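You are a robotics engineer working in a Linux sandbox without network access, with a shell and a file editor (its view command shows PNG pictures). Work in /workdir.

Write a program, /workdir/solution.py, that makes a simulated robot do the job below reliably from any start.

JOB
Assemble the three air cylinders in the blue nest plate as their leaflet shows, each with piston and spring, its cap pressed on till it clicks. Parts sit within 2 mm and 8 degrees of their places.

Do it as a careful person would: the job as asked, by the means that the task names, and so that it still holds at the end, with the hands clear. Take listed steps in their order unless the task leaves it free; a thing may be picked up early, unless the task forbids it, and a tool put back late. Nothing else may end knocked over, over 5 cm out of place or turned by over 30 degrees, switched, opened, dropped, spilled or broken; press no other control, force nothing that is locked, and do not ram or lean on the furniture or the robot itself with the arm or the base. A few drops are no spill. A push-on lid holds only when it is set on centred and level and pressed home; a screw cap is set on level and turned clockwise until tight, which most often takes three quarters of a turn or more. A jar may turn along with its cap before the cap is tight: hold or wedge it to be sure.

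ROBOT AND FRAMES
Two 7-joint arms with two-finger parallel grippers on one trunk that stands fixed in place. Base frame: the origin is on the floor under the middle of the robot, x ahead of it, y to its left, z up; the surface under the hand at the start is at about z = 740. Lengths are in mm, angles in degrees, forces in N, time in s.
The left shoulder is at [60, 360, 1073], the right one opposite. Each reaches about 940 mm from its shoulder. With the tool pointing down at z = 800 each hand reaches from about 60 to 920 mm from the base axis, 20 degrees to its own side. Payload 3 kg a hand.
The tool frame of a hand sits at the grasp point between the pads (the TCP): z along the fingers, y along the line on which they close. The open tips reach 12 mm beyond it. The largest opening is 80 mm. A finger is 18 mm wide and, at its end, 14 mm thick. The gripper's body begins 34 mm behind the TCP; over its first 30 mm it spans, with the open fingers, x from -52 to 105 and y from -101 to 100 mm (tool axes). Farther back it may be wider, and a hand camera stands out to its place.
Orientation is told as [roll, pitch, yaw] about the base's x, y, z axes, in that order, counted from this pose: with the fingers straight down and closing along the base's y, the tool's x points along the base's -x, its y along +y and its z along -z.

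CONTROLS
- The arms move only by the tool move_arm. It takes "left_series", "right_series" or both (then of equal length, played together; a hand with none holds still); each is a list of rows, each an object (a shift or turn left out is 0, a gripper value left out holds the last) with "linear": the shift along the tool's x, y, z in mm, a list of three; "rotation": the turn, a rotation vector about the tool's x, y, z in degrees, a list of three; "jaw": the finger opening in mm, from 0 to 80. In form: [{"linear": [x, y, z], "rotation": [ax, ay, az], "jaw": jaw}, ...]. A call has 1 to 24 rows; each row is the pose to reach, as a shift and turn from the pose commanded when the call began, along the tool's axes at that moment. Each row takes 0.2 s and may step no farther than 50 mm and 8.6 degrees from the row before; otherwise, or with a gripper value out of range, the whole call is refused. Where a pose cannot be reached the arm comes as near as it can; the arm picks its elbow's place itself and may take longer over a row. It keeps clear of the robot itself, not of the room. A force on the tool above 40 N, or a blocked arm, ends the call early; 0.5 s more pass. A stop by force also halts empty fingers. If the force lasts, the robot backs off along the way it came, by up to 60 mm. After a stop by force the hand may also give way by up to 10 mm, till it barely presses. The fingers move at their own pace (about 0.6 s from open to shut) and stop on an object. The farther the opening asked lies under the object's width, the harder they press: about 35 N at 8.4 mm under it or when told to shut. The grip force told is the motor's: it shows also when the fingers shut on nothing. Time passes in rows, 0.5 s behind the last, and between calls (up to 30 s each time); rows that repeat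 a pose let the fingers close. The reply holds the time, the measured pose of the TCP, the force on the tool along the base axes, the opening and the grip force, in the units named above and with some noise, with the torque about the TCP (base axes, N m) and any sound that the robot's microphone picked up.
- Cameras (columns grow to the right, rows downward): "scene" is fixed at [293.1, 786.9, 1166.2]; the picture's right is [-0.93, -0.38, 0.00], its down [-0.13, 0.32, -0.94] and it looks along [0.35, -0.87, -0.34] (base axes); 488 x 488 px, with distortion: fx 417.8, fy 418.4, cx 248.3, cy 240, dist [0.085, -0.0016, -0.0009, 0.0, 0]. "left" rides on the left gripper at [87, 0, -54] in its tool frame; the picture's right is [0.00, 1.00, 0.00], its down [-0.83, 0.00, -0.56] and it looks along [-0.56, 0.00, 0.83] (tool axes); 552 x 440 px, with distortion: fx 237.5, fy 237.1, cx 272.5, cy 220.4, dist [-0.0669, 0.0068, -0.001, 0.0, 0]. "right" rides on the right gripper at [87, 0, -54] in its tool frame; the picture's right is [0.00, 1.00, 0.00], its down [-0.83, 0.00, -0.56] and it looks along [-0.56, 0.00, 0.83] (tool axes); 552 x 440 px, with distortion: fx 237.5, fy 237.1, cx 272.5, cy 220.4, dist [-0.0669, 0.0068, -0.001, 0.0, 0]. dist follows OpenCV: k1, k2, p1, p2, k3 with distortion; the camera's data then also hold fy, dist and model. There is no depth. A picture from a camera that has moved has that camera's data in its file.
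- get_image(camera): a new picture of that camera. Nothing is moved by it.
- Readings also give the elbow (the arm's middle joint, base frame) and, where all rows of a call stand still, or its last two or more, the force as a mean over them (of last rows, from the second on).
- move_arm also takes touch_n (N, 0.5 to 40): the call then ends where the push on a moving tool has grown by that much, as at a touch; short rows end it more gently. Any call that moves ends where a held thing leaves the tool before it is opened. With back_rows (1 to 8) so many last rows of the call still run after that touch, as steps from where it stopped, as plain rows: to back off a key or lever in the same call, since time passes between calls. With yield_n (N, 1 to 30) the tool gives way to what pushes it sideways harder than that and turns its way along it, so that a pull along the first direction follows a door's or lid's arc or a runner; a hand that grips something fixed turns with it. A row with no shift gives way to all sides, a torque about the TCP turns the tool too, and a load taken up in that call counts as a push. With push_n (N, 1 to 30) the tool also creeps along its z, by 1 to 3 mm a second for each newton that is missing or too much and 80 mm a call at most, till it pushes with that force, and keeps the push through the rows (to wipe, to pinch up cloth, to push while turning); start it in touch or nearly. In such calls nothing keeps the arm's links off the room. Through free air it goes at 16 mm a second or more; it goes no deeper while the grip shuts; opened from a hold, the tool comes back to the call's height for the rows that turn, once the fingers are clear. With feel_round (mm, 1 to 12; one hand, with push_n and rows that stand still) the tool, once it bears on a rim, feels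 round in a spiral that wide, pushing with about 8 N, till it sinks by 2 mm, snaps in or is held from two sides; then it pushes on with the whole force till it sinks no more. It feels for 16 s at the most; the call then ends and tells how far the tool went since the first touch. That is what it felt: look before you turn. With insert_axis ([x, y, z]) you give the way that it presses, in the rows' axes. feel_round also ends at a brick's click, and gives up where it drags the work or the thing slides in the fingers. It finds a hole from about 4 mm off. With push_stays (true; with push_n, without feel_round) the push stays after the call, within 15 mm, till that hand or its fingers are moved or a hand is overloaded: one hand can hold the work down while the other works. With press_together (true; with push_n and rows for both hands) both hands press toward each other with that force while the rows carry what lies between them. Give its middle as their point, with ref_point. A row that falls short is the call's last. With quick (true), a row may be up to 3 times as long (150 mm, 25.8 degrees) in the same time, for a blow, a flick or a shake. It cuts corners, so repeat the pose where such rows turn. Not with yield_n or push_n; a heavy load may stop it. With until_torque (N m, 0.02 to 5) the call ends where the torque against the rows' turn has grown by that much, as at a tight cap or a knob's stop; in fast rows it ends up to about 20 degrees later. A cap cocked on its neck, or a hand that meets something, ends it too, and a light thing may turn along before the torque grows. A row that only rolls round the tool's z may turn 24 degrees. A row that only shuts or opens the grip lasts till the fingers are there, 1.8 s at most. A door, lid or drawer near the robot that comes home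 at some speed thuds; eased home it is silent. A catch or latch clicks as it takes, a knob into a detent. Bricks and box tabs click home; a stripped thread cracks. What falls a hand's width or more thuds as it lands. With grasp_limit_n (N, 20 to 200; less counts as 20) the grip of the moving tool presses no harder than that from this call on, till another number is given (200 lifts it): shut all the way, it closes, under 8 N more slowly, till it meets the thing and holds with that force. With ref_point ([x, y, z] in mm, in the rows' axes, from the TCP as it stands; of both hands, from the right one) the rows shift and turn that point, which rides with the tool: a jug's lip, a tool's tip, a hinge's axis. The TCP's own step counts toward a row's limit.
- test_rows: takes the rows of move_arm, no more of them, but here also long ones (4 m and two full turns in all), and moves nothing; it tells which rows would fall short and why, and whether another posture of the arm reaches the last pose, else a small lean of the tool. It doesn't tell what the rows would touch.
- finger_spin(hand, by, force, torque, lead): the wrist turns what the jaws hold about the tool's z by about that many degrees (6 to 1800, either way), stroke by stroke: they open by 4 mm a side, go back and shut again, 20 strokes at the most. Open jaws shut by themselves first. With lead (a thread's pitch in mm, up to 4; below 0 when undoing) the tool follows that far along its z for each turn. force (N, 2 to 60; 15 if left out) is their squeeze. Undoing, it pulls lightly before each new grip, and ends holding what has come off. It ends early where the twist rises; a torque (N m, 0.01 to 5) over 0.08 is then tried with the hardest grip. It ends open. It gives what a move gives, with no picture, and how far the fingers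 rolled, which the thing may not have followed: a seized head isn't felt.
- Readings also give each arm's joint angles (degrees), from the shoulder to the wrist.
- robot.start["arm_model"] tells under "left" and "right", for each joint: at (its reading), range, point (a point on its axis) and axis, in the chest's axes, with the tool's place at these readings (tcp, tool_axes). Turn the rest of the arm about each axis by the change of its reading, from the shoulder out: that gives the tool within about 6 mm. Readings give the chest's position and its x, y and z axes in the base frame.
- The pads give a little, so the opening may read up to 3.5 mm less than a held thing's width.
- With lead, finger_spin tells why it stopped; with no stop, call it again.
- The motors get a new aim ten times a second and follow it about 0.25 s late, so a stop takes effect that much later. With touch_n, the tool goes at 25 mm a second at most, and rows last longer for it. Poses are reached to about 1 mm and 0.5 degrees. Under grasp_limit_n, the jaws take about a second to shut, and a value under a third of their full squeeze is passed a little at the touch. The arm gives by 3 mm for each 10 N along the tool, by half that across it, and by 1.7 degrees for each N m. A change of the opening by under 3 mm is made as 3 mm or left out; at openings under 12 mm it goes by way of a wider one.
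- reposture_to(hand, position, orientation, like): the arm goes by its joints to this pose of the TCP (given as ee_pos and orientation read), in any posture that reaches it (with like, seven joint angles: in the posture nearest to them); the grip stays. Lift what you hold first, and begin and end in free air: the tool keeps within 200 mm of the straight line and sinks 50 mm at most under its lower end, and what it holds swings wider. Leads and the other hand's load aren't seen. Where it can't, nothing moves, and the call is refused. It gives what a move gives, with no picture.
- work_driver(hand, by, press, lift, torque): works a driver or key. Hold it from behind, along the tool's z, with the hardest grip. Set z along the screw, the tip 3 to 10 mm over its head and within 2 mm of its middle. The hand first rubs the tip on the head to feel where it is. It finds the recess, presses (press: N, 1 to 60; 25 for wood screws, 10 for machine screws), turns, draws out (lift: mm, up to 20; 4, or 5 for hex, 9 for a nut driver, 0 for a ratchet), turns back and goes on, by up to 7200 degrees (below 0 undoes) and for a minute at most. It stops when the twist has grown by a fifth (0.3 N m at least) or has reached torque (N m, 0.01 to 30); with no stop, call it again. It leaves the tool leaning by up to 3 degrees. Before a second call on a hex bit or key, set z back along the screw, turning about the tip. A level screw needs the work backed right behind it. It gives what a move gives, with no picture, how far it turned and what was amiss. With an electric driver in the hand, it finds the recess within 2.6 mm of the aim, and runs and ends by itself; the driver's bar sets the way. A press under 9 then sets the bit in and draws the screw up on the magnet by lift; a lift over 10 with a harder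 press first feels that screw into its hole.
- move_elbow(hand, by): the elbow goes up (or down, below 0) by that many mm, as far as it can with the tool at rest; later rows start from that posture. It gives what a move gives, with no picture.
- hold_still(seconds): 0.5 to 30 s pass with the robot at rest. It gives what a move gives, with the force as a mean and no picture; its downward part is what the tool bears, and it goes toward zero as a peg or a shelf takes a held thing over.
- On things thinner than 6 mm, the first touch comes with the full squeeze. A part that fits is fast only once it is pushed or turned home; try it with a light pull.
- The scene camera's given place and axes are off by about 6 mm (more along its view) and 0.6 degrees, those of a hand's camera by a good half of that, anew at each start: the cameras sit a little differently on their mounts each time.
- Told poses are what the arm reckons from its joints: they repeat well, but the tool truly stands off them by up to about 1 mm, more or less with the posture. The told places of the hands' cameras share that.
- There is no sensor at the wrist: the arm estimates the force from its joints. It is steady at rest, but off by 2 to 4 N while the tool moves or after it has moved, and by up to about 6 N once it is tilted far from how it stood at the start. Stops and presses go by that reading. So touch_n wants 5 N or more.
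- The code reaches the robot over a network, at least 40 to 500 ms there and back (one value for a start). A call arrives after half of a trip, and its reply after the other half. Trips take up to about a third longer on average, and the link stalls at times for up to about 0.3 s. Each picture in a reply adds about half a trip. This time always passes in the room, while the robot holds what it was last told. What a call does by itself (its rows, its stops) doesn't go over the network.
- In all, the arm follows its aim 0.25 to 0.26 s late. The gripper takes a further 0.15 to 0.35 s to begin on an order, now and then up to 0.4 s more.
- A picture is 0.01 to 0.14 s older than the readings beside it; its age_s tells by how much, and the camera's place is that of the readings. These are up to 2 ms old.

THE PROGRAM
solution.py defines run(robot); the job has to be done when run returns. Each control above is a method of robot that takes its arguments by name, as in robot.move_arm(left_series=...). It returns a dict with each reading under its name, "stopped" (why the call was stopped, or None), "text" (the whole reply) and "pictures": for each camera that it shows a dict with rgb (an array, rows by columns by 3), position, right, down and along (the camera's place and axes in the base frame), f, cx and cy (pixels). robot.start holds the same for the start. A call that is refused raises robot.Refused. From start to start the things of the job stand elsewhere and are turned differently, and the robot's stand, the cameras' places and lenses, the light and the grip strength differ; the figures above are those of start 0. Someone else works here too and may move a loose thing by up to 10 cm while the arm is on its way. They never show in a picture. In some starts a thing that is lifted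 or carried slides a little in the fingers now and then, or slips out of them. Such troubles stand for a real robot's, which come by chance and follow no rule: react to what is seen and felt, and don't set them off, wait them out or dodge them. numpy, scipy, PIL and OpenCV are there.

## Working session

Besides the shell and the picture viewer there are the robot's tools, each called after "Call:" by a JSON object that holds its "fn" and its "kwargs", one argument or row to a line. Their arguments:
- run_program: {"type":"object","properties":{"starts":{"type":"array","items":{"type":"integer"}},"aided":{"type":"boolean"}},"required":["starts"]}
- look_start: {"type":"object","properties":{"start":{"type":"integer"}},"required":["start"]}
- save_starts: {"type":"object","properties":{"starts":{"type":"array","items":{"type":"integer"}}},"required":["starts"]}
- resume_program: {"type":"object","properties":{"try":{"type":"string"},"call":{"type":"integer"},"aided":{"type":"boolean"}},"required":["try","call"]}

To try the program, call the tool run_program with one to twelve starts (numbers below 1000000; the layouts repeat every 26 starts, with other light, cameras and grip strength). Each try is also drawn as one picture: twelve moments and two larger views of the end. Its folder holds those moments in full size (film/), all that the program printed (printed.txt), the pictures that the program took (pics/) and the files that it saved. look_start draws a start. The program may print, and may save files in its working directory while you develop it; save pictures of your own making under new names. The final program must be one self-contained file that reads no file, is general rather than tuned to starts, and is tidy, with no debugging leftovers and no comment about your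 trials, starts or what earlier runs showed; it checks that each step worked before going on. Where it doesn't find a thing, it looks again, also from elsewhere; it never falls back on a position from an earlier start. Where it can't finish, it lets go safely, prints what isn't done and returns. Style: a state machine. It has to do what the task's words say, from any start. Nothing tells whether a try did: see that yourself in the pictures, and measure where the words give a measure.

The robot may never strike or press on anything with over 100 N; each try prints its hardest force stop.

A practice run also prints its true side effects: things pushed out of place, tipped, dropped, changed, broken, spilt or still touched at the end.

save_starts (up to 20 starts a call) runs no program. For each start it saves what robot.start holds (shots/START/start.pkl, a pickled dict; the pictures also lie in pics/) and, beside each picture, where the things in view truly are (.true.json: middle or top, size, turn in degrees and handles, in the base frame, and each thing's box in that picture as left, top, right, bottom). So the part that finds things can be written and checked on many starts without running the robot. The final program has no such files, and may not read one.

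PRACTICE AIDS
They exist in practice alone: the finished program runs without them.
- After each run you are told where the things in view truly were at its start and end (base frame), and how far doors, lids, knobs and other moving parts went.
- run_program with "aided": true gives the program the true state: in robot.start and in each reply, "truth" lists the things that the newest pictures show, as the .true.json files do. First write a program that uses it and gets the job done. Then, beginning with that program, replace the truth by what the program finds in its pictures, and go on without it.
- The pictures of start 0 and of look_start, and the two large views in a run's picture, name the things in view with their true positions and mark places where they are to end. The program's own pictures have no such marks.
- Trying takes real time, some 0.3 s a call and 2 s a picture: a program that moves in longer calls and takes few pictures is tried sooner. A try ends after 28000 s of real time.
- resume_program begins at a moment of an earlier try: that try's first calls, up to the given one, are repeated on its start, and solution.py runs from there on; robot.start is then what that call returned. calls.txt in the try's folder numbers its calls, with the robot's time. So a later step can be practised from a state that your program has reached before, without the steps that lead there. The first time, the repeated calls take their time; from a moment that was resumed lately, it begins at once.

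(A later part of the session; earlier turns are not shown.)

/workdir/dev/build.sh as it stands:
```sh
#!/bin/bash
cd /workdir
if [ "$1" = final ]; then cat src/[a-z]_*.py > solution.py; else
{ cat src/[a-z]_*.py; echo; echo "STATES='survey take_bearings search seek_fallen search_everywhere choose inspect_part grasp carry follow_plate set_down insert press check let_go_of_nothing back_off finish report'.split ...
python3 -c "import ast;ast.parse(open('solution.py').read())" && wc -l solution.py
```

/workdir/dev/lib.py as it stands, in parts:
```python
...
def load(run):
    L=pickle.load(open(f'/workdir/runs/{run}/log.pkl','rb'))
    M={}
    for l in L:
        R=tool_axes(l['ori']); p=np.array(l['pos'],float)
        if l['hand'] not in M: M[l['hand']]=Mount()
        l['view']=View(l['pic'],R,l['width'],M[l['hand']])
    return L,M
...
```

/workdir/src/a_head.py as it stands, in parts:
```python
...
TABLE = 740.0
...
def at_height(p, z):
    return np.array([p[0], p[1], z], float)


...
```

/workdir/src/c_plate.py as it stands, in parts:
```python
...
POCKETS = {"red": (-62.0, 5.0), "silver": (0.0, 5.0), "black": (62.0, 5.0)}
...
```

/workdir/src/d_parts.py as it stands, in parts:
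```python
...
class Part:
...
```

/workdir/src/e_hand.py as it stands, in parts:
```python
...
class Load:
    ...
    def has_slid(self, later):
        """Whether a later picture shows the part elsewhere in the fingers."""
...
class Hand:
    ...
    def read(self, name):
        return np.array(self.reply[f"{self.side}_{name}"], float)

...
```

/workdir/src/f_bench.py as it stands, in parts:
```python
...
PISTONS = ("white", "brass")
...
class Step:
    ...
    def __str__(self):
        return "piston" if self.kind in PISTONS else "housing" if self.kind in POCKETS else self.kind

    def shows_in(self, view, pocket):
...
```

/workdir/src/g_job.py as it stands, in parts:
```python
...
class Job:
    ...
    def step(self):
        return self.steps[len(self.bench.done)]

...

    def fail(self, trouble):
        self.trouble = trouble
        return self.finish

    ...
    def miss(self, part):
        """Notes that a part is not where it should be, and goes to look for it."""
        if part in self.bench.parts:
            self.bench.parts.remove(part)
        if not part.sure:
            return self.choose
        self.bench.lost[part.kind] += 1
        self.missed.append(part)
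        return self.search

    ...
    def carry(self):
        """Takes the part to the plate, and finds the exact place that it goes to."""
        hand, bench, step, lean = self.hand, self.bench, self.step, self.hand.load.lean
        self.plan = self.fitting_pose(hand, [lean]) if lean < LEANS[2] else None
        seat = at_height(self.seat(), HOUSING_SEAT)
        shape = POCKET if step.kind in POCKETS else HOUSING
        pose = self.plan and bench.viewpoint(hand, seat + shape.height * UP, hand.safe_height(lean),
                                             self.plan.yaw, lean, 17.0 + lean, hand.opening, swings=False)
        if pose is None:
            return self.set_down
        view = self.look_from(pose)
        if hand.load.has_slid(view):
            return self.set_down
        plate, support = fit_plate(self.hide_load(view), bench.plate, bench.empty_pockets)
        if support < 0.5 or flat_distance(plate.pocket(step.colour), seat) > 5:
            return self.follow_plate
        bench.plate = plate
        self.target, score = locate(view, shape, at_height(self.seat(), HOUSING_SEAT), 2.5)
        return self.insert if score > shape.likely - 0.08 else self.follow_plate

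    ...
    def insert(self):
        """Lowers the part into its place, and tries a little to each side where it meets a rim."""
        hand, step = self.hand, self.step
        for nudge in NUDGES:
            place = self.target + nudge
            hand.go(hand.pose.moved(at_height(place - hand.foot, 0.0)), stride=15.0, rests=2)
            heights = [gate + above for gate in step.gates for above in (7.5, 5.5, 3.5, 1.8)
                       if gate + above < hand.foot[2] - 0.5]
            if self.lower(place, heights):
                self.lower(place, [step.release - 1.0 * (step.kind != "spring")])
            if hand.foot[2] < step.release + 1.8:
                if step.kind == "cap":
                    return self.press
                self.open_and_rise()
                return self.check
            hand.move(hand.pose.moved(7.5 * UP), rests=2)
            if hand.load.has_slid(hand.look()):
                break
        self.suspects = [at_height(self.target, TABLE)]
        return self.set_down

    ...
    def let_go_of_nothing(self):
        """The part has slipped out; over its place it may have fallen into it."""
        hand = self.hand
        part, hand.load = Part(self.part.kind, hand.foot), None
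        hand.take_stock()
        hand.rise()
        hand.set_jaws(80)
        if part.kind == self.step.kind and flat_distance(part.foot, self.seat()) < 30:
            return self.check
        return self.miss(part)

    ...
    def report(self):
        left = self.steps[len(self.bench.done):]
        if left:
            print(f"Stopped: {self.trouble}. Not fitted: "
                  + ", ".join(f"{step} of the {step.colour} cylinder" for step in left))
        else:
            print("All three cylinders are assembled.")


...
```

Call:
{"fn": "run_program", "kwargs": {
  "starts": [52,53,54,55,56,57,58,59,60,61,65]
}}

```text
start 52: the program ran to its end; ended at 835 s after 508 calls; force stops 0; side effects: none; picture: runs/026_start52/film.png
truly, at the start (base frame, mm): blue nest plate middle [646.0, -231.0, 749.0], turned -80.0 degrees; red cylinder housing middle [684.0, 152.0, 752.0], turned 7.0 degrees; white piston middle [741.0, 188.0, 759.0], turned -95.0 degrees; return spring middle [722.0, 23.0, 746.0], turned 34.0 degrees; silver cylinder housing middle [605.0, 121.0, 752.0], turned -64.0 degrees; white piston middle [745.0, -139.0, 759.0], turned -69.0 degrees; return spring middle [507.0, -55.0, 746.0], turned 155.0 degrees; black cylinder housing middle [619.0, 293.0, 752.0], turned 151.0 degrees; small brass piston middle [646.0, -50.0, 759.0], turned -3.0 degrees; return spring middle [642.0, 62.0, 746.0], turned -55.0 degrees; blue end cap middle [579.0, -39.0, 746.0], turned 163.0 degrees; blue end cap middle [727.0, -62.0, 746.0], turned -36.0 degrees; blue end cap middle [580.0, 45.0, 746.0], turned -82.0 degrees; solenoid coil middle [642.0, 355.0, 754.0], turned -85.0 degrees; brass thumb nut middle [578.0,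 415.0, 747.0], turned 90.0 degrees; solenoid coil middle [642.0, 414.0, 754.0], turned -102.0 degrees
truly, at the end (base frame, mm): blue nest plate middle [646.0, -231.0, 749.0], turned -80.0 degrees; red cylinder housing middle [641.0, -169.0, 762.0], turned -17.0 degrees; white piston middle [651.0, -230.0, 772.0], turned -143.0 degrees; return spring middle [662.0, -291.0, 765.0], turned 11.0 degrees; silver cylinder housing middle [651.0, -230.0, 762.0], turned -53.0 degrees; white piston middle [641.0, -169.0, 772.0], turned -68.0 degrees; black cylinder housing middle [662.0, -292.0, 762.0], turned 53.0 degrees; small brass piston middle [662.0, -292.0, 772.0], turned -24.0 degrees; blue end cap middle [641.0, -169.0, 777.0], turned -150.0 degrees; blue end cap middle [662.0, -292.0, 777.0], turned -84.0 degrees; blue end cap middle [651.0, -230.0, 777.0], turned -68.0 degrees
All three cylinders are assembled.

start 53: the simulator could not run this start; take another

start 54: the program ran to its end; ended at 683 s after 441 calls; force stops 0; side effects: none; picture: runs/026_start54/film.png
truly, at the start (base frame, mm): blue nest plate middle [659.0, 377.0, 749.0], turned -10.0 degrees; red cylinder housing middle [464.0, 139.0, 752.0], turned 179.0 degrees; white piston middle [380.0, 33.0, 759.0], turned -110.0 degrees; return spring middle [712.0, 10.0, 746.0], turned -60.0 degrees; silver cylinder housing middle [418.0, 300.0, 752.0], turned 115.0 degrees; white piston middle [580.0, -90.0, 759.0], turned 81.0 degrees; return spring middle [432.0, -137.0, 746.0], turned 55.0 degrees; black cylinder housing middle [697.0, 132.0, 752.0], turned -80.0 degrees; small brass piston middle [556.0, 67.0, 759.0], turned 100.0 degrees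; return spring middle [530.0, -144.0, 746.0], turned -13.0 degrees; blue end cap middle [579.0, 188.0, 746.0], turned -11.0 degrees; blue end cap middle [380.0, 104.0, 746.0], turned 125.0 degrees; blue end cap middle [513.0, 9.0, 746.0], turned -63.0 degrees; solenoid coil middle [592.0, 506.0, 754.0], turned -85.0 degrees; yellow coil cap middle [648.0, 505.0, 747.0], turned 90.0 degrees; pressure gauge middle [713.0, 505.0, 764.0], turned -90.0 degrees
truly, at the end (base frame, mm): blue nest plate middle [659.0, 377.0, 749.0], turned -10.0 degrees; silver cylinder housing middle [660.0, 382.0, 762.0], turned 127.0 degrees; white piston middle [660.0, 383.0, 772.0], turned 124.0 degrees; black cylinder housing middle [720.0, 371.0, 762.0], turned -66.0 degrees; small brass piston middle [720.0, 371.0, 772.0], turned 131.0 degrees; blue end cap middle [660.0, 382.0, 777.0], turned 10.0 degrees; blue end cap middle [720.0, 371.0, 777.0], turned -35.0 degrees; yellow coil cap middle [648.0, 505.0, 747.0], turned 90.0 degrees; pressure gauge middle [713.0, 505.0, 764.0], turned -90.0 degrees; drilled parts holder middle [713.0, 565.0, 748.0], turned -90.0 degrees; air cylinder leaflet middle [886.0, 77.0, 873.0], turned -89.0 degrees
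All three cylinders are assembled.

start 55: the program ran to its end; ended at 793 s after 443 calls; force stops 0; side effects: none; picture: runs/026_start55/film.png
truly, at the start (base frame, mm): blue nest plate middle [567.0, 78.0, 749.0], turned 176.0 degrees; red cylinder housing middle [564.0, 205.0, 752.0], turned 10.0 degrees; white piston middle [616.0, 170.0, 759.0], turned 34.0 degrees; return spring middle [769.0, 100.0, 746.0], turned -146.0 degrees; silver cylinder housing middle [763.0, 260.0, 752.0], turned -90.0 degrees; white piston middle [659.0, 205.0, 759.0], turned -53.0 degrees; return spring middle [535.0, -38.0, 746.0], turned 21.0 degrees; black cylinder housing middle [826.0, 325.0, 752.0], turned -7.0 degrees; small brass piston middle [700.0, 14.0, 759.0], turned 44.0 degrees; return spring middle [629.0, -68.0, 746.0], turned -136.0 degrees; blue end cap middle [765.0, 34.0, 746.0], turned 71.0 degrees; blue end cap middle [704.0, -107.0, 746.0], turned 91.0 degrees; blue end cap middle [848.0, 122.0, 746.0], turned 48.0 degrees; solenoid coil middle [692.0, 455.0, 754.0], turned -85.0 degrees; brass thumb nut middle [628.0, 515.0, 747.0], turned 90.0 degrees
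truly, at the end (base frame, mm): blue nest plate middle [567.0, 78.0, 749.0], turned 176.0 degrees; red cylinder housing middle [628.0, 69.0, 762.0], turned -10.0 degrees; silver cylinder housing middle [566.0, 73.0, 762.0], turned -110.0 degrees; white piston middle [566.0, 73.0, 772.0], turned -69.0 degrees; black cylinder housing middle [505.0, 76.0, 762.0], turned -37.0 degrees; small brass piston middle [505.0, 76.0, 772.0], turned 39.0 degrees; blue end cap middle [628.0, 69.0, 777.0], turned 70.0 degrees; blue end cap middle [566.0, 73.0, 777.0], turned 112.0 degrees; blue end cap middle [505.0, 76.0, 777.0], turned 43.0 degrees; solenoid coil middle [692.0, 455.0, 754.0], turned -85.0 degrees
All three cylinders are assembled.

start 56: the program ran to its end; ended at 864 s after 522 calls; force stops 0; side effects: none; picture: runs/026_start56/film.png
truly, at the start (base frame, mm): blue nest plate middle [562.0, -72.0, 749.0], turned 90.0 degrees; red cylinder housing middle [788.0, 420.0, 752.0], turned 63.0 degrees; white piston middle [720.0, 14.0, 759.0], turned 11.0 degrees; return spring middle [765.0, -94.0, 746.0], turned -174.0 degrees; silver cylinder housing middle [426.0, 246.0, 752.0], turned -125.0 degrees; white piston middle [543.0, 92.0, 759.0], turned 48.0 degrees; return spring middle [791.0, 118.0, 746.0], turned 87.0 degrees; black cylinder housing middle [638.0, 400.0, 752.0], turned -105.0 degrees; small brass piston middle [733.0, -29.0, 759.0], turned 37.0 degrees; return spring middle [759.0, 52.0, 746.0], turned 135.0 degrees; blue end cap middle [520.0, 336.0, 746.0], turned 180.0 degrees; blue end cap middle [532.0, 420.0, 746.0], turned -69.0 degrees; blue end cap middle [661.0, 155.0, 746.0], turned -111.0 degrees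; solenoid coil middle [642.0, 556.0, 754.0], turned -85.0 degrees; yellow coil cap middle [698.0, 555.0, 747.0], turned 90.0 degrees; pressure gauge middle [763.0, 555.0, 764.0], turned -90.0 degrees
truly, at the end (base frame, mm): blue nest plate middle [562.0, -72.0, 749.0], turned 90.0 degrees; red cylinder housing middle [556.0, -134.0, 762.0], turned 0.0 degrees; white piston middle [557.0, -72.0, 772.0], turned -1.0 degrees; silver cylinder housing middle [557.0, -72.0, 762.0], turned -145.0 degrees; white piston middle [556.0, -134.0, 772.0], turned 32.0 degrees; black cylinder housing middle [556.0, -10.0, 762.0], turned -152.0 degrees; small brass piston middle [556.0, -10.0, 772.0], turned 34.0 degrees; blue end cap middle [556.0, -134.0, 777.0], turned 171.0 degrees; blue end cap middle [557.0, -72.0, 777.0], turned -143.0 degrees; blue end cap middle [556.0, -10.0, 777.0], turned -155.0 degrees
All three cylinders are assembled.

start 57: the program ran to its end; ended at 766 s after 396 calls; force stops 0; side effects: none; picture: runs/026_start57/film.png
truly, at the start (base frame, mm): blue nest plate middle [578.0, 190.0, 749.0], turned -90.0 degrees; red cylinder housing middle [612.0, 404.0, 752.0], turned -70.0 degrees; white piston middle [384.0, 249.0, 759.0], turned 123.0 degrees; return spring middle [521.0, 33.0, 746.0], turned 128.0 degrees; silver cylinder housing middle [705.0, 206.0, 752.0], turned -88.0 degrees; white piston middle [700.0, 40.0, 759.0], turned 10.0 degrees; return spring middle [480.0, 273.0, 746.0], turned -117.0 degrees; black cylinder housing middle [383.0, 430.0, 752.0], turned 151.0 degrees; small brass piston middle [665.0, 257.0, 759.0], turned -38.0 degrees; return spring middle [448.0, 249.0, 746.0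], turned 99.0 degrees; blue end cap middle [496.0, 109.0, 746.0], turned -138.0 degrees; blue end cap middle [693.0, 350.0, 746.0], turned -88.0 degrees; blue end cap middle [623.0, -25.0, 746.0], turned -126.0 degrees; solenoid coil middle [592.0, 555.0, 754.0], turned -85.0 degrees; brass thumb nut middle [528.0, 615.0, 747.0], turned 90.0 degrees; yellow coil cap middle [648.0, 555.0, 747.0], turned 90.0 degrees
truly, at the end (base frame, mm): blue nest plate middle [578.0, 190.0, 749.0], turned -90.0 degrees; red cylinder housing middle [583.0, 252.0, 762.0], turned -86.0 degrees; white piston middle [583.0, 252.0, 772.0], turned 128.0 degrees; silver cylinder housing middle [584.0, 190.0, 762.0], turned -123.0 degrees; white piston middle [584.0, 190.0, 772.0], turned 19.0 degrees; black cylinder housing middle [583.0, 128.0, 762.0], turned 95.0 degrees; small brass piston middle [583.0, 129.0, 772.0], turned -52.0 degrees; blue end cap middle [583.0, 252.0, 777.0], turned -160.0 degrees; blue end cap middle [584.0, 190.0, 777.0], turned -135.0 degrees; blue end cap middle [583.0, 128.0, 777.0], turned -136.0 degrees; air cylinder leaflet middle [896.0, 126.0, 873.0], turned -90.0 degrees; solenoid coil middle [592.0, 555.0, 754.0], turned -85.0 degrees
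All three cylinders are assembled.

start 58: the program ran to its end; ended at 1040 s after 590 calls; force stops 0; side effects: none; picture: runs/026_start58/film.png
truly, at the start (base frame, mm): blue nest plate middle [595.0, 211.0, 749.0], turned -73.0 degrees; red cylinder housing middle [538.0, -37.0, 752.0], turned 50.0 degrees; white piston middle [732.0, -65.0, 759.0], turned -149.0 degrees; return spring middle [559.0, -164.0, 746.0], turned 158.0 degrees; silver cylinder housing middle [823.0, 256.0, 752.0], turned 98.0 degrees; white piston middle [668.0, -167.0, 759.0], turned -57.0 degrees; return spring middle [699.0, 23.0, 746.0], turned 19.0 degrees; black cylinder housing middle [747.0, 142.0, 752.0], turned 48.0 degrees; small brass piston middle [503.0, 272.0, 759.0], turned 60.0 degrees; return spring middle [603.0, -130.0, 746.0], turned 101.0 degrees; blue end cap middle [645.0, 51.0, 746.0], turned 172.0 degrees; blue end cap middle [551.0, 43.0, 746.0], turned -39.0 degrees; blue end cap middle [638.0, -77.0, 746.0], turned 98.0 degrees; solenoid coil middle [642.0, 506.0, 754.0], turned -85.0 degrees
truly, at the end (base frame, mm): blue nest plate middle [595.0, 211.0, 749.0], turned -73.0 degrees; red cylinder housing middle [582.0, 272.0, 762.0], turned 80.0 degrees; white piston middle [601.0, 212.0, 772.0], turned -123.0 degrees; silver cylinder housing middle [601.0, 212.0, 762.0], turned 80.0 degrees; white piston middle [581.0, 272.0, 772.0], turned -24.0 degrees; black cylinder housing middle [619.0, 154.0, 762.0], turned 40.0 degrees; small brass piston middle [619.0, 153.0, 772.0], turned 55.0 degrees; blue end cap middle [601.0, 212.0, 777.0], turned 175.0 degrees; blue end cap middle [582.0, 272.0, 777.0], turned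 -7.0 degrees; blue end cap middle [619.0, 154.0, 777.0], turned 105.0 degrees; solenoid coil middle [642.0, 506.0, 754.0], turned -85.0 degrees; yellow coil cap middle [698.0, 505.0, 747.0], turned 90.0 degrees; pressure gauge middle [763.0, 505.0, 764.0], turned -90.0 degrees; solenoid coil middle [642.0, 564.0, 754.0], turned -102.0 degrees; air cylinder leaflet middle [961.0, 127.0, 873.0], turned -90.0 degrees; drilled parts holder middle [763.0, 565.0, 748.0], turned -90.0 degrees
All three cylinders are assembled.

start 59: the program ran to its end; ended at 770 s after 408 calls; force stops 0; side effects: none; picture: runs/026_start59/film.png
truly, at the start (base frame, mm): blue nest plate middle [567.0, 121.0, 749.0], turned -113.0 degrees; red cylinder housing middle [566.0, -65.0, 752.0], turned -130.0 degrees; white piston middle [498.0, -109.0, 759.0], turned 27.0 degrees; return spring middle [678.0, -198.0, 746.0], turned -179.0 degrees; silver cylinder housing middle [494.0, 357.0, 752.0], turned 138.0 degrees; white piston middle [686.0, 66.0, 759.0], turned -122.0 degrees; return spring middle [704.0, 122.0, 746.0], turned 52.0 degrees; black cylinder housing middle [713.0, 176.0, 752.0], turned -122.0 degrees; small brass piston middle [649.0, -31.0, 759.0], turned 24.0 degrees; return spring middle [776.0, 7.0, 746.0], turned -92.0 degrees; blue end cap middle [774.0, 283.0, 746.0], turned -133.0 degrees; blue end cap middle [718.0, -131.0, 746.0], turned -52.0 degrees; blue end cap middle [566.0, -162.0, 746.0], turned -12.0 degrees; solenoid coil middle [642.0, 455.0, 754.0], turned -85.0 degrees
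truly, at the end (base frame, mm): blue nest plate middle [568.0, 122.0, 749.0], turned -113.0 degrees; red cylinder housing middle [597.0, 177.0, 762.0], turned -122.0 degrees; white piston middle [597.0, 177.0, 772.0], turned 41.0 degrees; silver cylinder housing middle [572.0, 119.0, 762.0], turned 72.0 degrees; white piston middle [572.0, 119.0, 772.0], turned -116.0 degrees; black cylinder housing middle [548.0, 63.0, 762.0], turned -158.0 degrees; small brass piston middle [548.0, 62.0, 772.0], turned 35.0 degrees; blue end cap middle [548.0, 63.0, 777.0], turned 162.0 degrees; blue end cap middle [572.0, 119.0, 777.0], turned -29.0 degrees; blue end cap middle [597.0, 177.0, 777.0], turned 10.0 degrees; solenoid coil middle [642.0, 455.0, 754.0], turned -85.0 degrees; air cylinder leaflet middle [952.0, 90.0, 873.0], turned -90.0 degrees
All three cylinders are assembled.

start 60: the simulator could not run this start; take another

start 61: the simulator could not run this start; take another

start 65: the program ran to its end; ended at 803 s after 443 calls; force stops 0; side effects: none; picture: runs/026_start65/film.png
truly, at the start (base frame, mm): blue nest plate middle [678.0, 90.0, 749.0], turned -90.0 degrees; red cylinder housing middle [728.0, 235.0, 752.0], turned 50.0 degrees; white piston middle [820.0, 68.0, 759.0], turned -81.0 degrees; return spring middle [574.0, 108.0, 746.0], turned -152.0 degrees; silver cylinder housing middle [572.0, 44.0, 752.0], turned 36.0 degrees; white piston middle [830.0, -103.0, 759.0], turned 45.0 degrees; return spring middle [606.0, 204.0, 746.0], turned -9.0 degrees; black cylinder housing middle [648.0, 372.0, 752.0], turned -133.0 degrees; small brass piston middle [542.0, -38.0, 759.0], turned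 -175.0 degrees; return spring middle [772.0, 329.0, 746.0], turned -7.0 degrees; blue end cap middle [828.0, 2.0, 746.0], turned -164.0 degrees; blue end cap middle [658.0, -89.0, 746.0], turned -85.0 degrees; blue end cap middle [544.0, 184.0, 746.0], turned -13.0 degrees; brass thumb nut middle [628.0, 515.0, 747.0], turned 90.0 degrees; solenoid coil middle [692.0, 456.0, 754.0], turned -85.0 degrees; solenoid coil middle [692.0, 514.0, 754.0], turned -102.0 degrees
truly, at the end (base frame, mm): blue nest plate middle [678.0, 90.0, 749.0], turned -90.0 degrees; red cylinder housing middle [684.0, 152.0, 762.0], turned 23.0 degrees; white piston middle [684.0, 90.0, 772.0], turned -84.0 degrees; silver cylinder housing middle [684.0, 90.0, 762.0], turned 65.0 degrees; white piston middle [684.0, 152.0, 772.0], turned 66.0 degrees; black cylinder housing middle [684.0, 28.0, 762.0], turned 176.0 degrees; small brass piston middle [684.0, 28.0, 772.0], turned -164.0 degrees; blue end cap middle [684.0, 28.0, 777.0], turned -167.0 degrees; blue end cap middle [684.0, 90.0, 777.0], turned -92.0 degrees; blue end cap middle [684.0, 152.0, 777.0], turned -41.0 degrees; air cylinder leaflet middle [995.0, 183.0, 873.0], turned -93.0 degrees; solenoid coil middle [692.0, 456.0, 754.0], turned -85.0 degrees; yellow coil cap middle [748.0, 455.0, 747.0], turned 90.0 degrees; pressure gauge middle [813.0, 455.0, 764.0], turned -90.0 degrees; brass thumb nut middle [628.0, 515.0, 747.0], turned 90.0 degrees; solenoid coil middle [692.0, 514.0, 754.0], turned -102.0 degrees
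All three cylinders are assembled.
```

```bash
cd /workdir; ls runs/026_start54 runs/026_start54/film; ls runs/026_start54/pics | tail -8; ls runs/026_start54/pics | wc -l; tail -12 runs/026_start54/calls.txt | cut -c1-250; grep -c "held thing left" runs/026_start*/calls.txt
```

```text
runs/026_start54:
calls.txt
film
film.png
pics
printed.txt
solution.py

runs/026_start54/film:
00_0s.png
01_24s.png
02_65s.png
03_92s.png
04_118s.png
05_167s.png
06_231s.png
07_287s.png
08_356s.png
09_445s.png
10_615s.png
11_683s.png
458_left.json
458_left.png
466_left.json
466_left.png
471_left.json
471_left.png
487_left.json
487_left.png
200
430 667.0 s move_arm
431 668.4 s move_arm
432 669.7 s move_arm
433 671.1 s move_arm
434 673.0 s move_arm
435 676.6 s move_arm
436 677.6 s move_arm
437 678.7 s move_arm
438 679.9 s move_arm
439 681.5 s move_arm
440 681.5 s get_image
441 683.4 s move_arm
runs/026_start52/calls.txt:0
runs/026_start54/calls.txt:0
runs/026_start55/calls.txt:0
runs/026_start56/calls.txt:0
runs/026_start57/calls.txt:0
runs/026_start58/calls.txt:0
runs/026_start59/calls.txt:0
runs/026_start65/calls.txt:0
```

View /workdir/runs/026_start54/film.png

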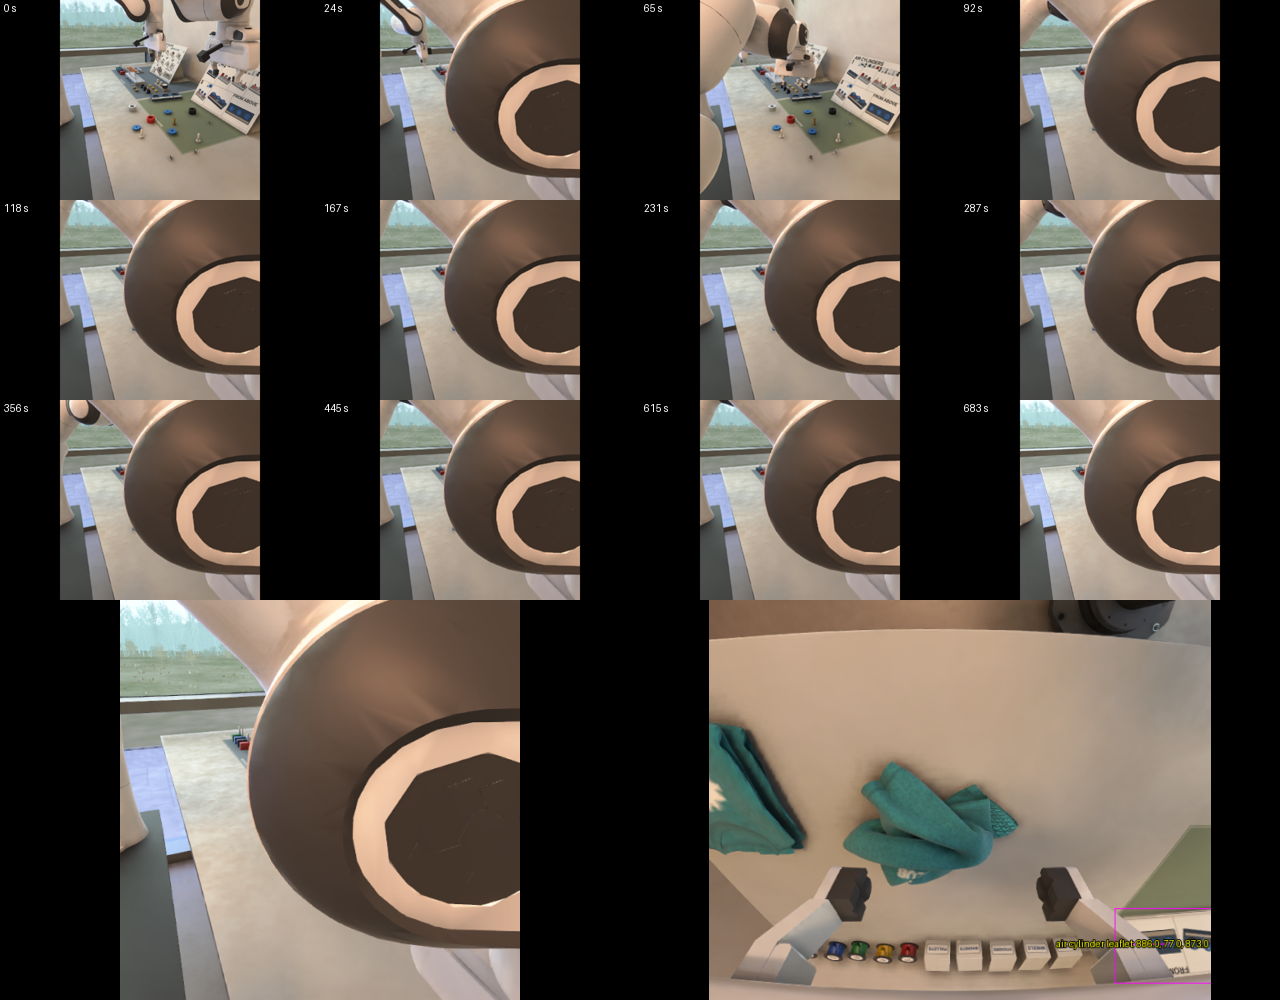

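```bash
cd /workdir && cat > dev/sheet.py <<'E'
import sys,glob,json,cv2,numpy as np
rows=[]
for run in sys.argv[1:]:
    fs=sorted(glob.glob(run+'/pics/*.json'),key=lambda f:int(f.split('/')[-1].split('_')[0]))
    fs=[f for f in fs if 'scene' not in f and '.true' not in f]
    if not fs: continue
    def z(f):
        d=json.load(open(f)); return d.get('position',d.get('pos'))[2]
    ch=[f for f in fs if 871.5<z(f)<877.5]
    tiles=[cv2.imread(f[:-4]+'png')[20:210,180:370] for f in ch[-7:]]
    tiles=[np.zeros((190,190,3),np.uint8)]*(7-len(tiles))+tiles
    tiles.append(cv2.resize(cv2.imread(fs[-1][:-4]+'png')[:300],(350,190),interpolation=cv2.INTER_AREA))
    row=np.hstack(tiles); cv2.putText(row,run.split('_')[-1]+' %d/%d'%(len(ch),len(fs)),(3,14),0,0.5,(0,255,255),1); rows.append(row)
cv2.imwrite('/tmp/s.png',np.vstack(rows))
E
cat runs/026_start54/pics/487_left.json | head -c 600; python3 dev/sheet.py runs/026_start*
```

```text
{"position": [686.1, 370.2, 891.8], "right": [-0.0128, 0.9999, -0.0013], "down": [0.8284, 0.0113, 0.56], "along": [0.5599, 0.0061, -0.8285], "f": 237.5, "cx": 272.5, "cy": 220.4, "fy": 237.1, "dist": [-0.0669, 0.0068, -0.001, 0.0, 0], "model": "radial", "age_s": 0.04}
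```

View /tmp/s.png

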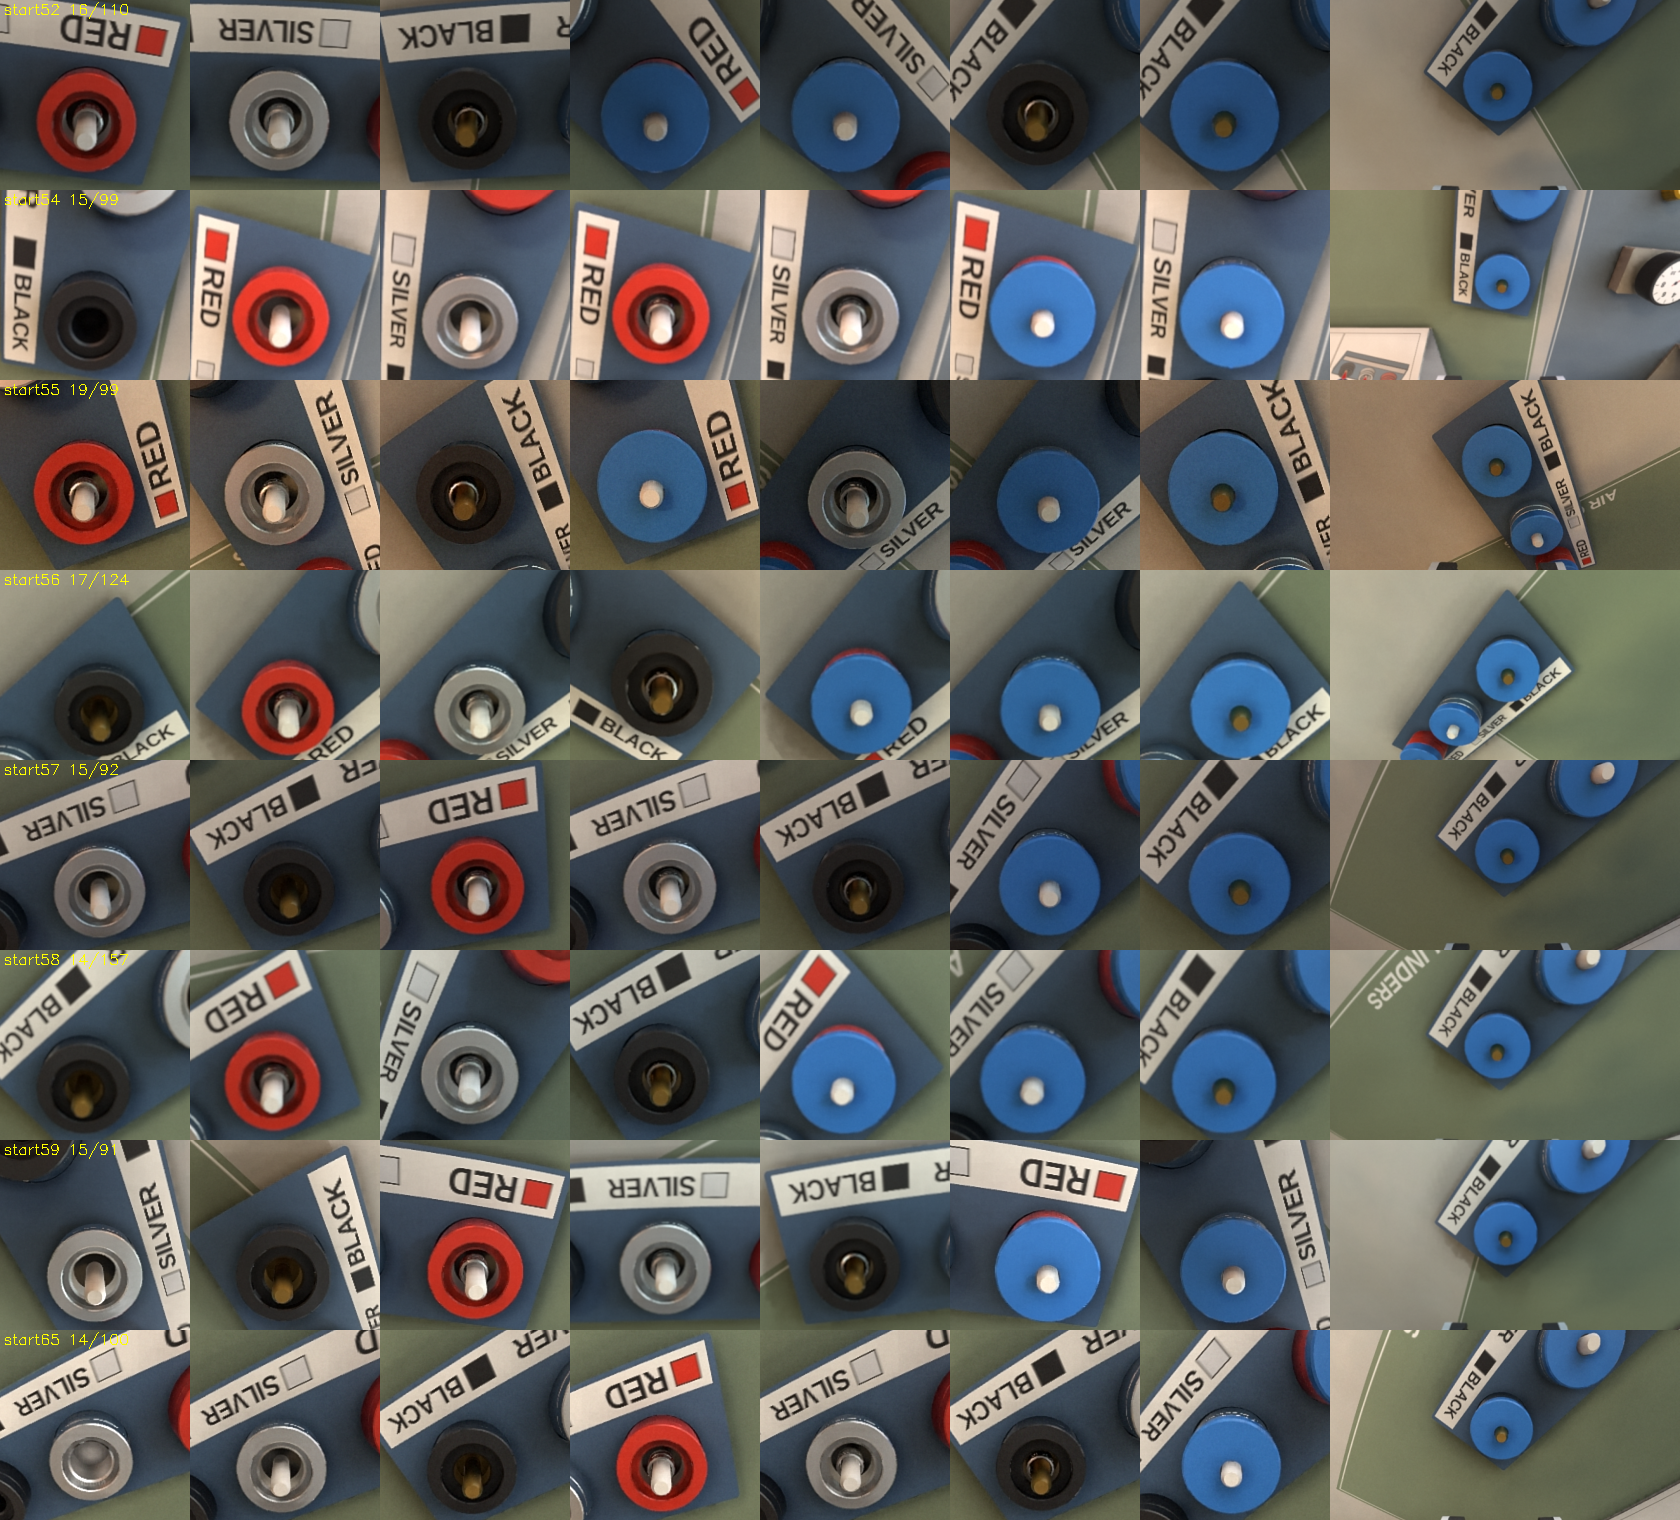

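```bash
cd /workdir && python3 - <<'E'
p='src/g_job.py'; s=open(p).read()
s=s.replace('''    def fail(self, trouble):''','''    def tell(self, news):
        print(f"{str(self.step).capitalize()}: {news}.")

    def fail(self, trouble):''')
s=s.replace('''        if hand.load.has_slid(view):
            return self.set_down
''','''        if hand.load.has_slid(view):
            self.tell("it has slid in the fingers")
            return self.set_down
''')
s=s.replace('''        self.bench.lost[part.kind] += 1
        self.missed.append(part)
''','''        self.tell("looking for the part")
        self.bench.lost[part.kind] += 1
        self.missed.append(part)
''')
s=s.replace('''        part, hand.load = Part(self.part.kind, hand.foot), None
''','''        part, hand.load = Part(self.part.kind, hand.foot), None
        self.tell("it has slipped out of the fingers")
''')
s=s.replace('''        self.suspects = [at_height(self.target, TABLE)]
''','''        self.tell("it does not go in")
        self.suspects = [at_height(self.target, TABLE)]
''')
s=s.replace('''            print(f"Stopped: {self.trouble}. Not fitted: "
                  + ", ".join(f"{step} of the {step.colour} cylinder" for step in left))
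''','''            print(f"Stopped: {self.trouble}. Not fitted: {', '.join(map(str, left))}.")
''')
open(p,'w').write(s)
p='src/f_bench.py'; s=open(p).read()
s=s.replace('''        return "piston" if self.kind in PISTONS else "housing" if self.kind in POCKETS else self.kind
''','''        name = "piston" if self.kind in PISTONS else "housing" if self.kind in POCKETS else self.kind
        return f"{name} of the {self.colour} cylinder"
''')
open(p,'w').write(s)
E
dev/build.sh
```

```text
1986 solution.py
```

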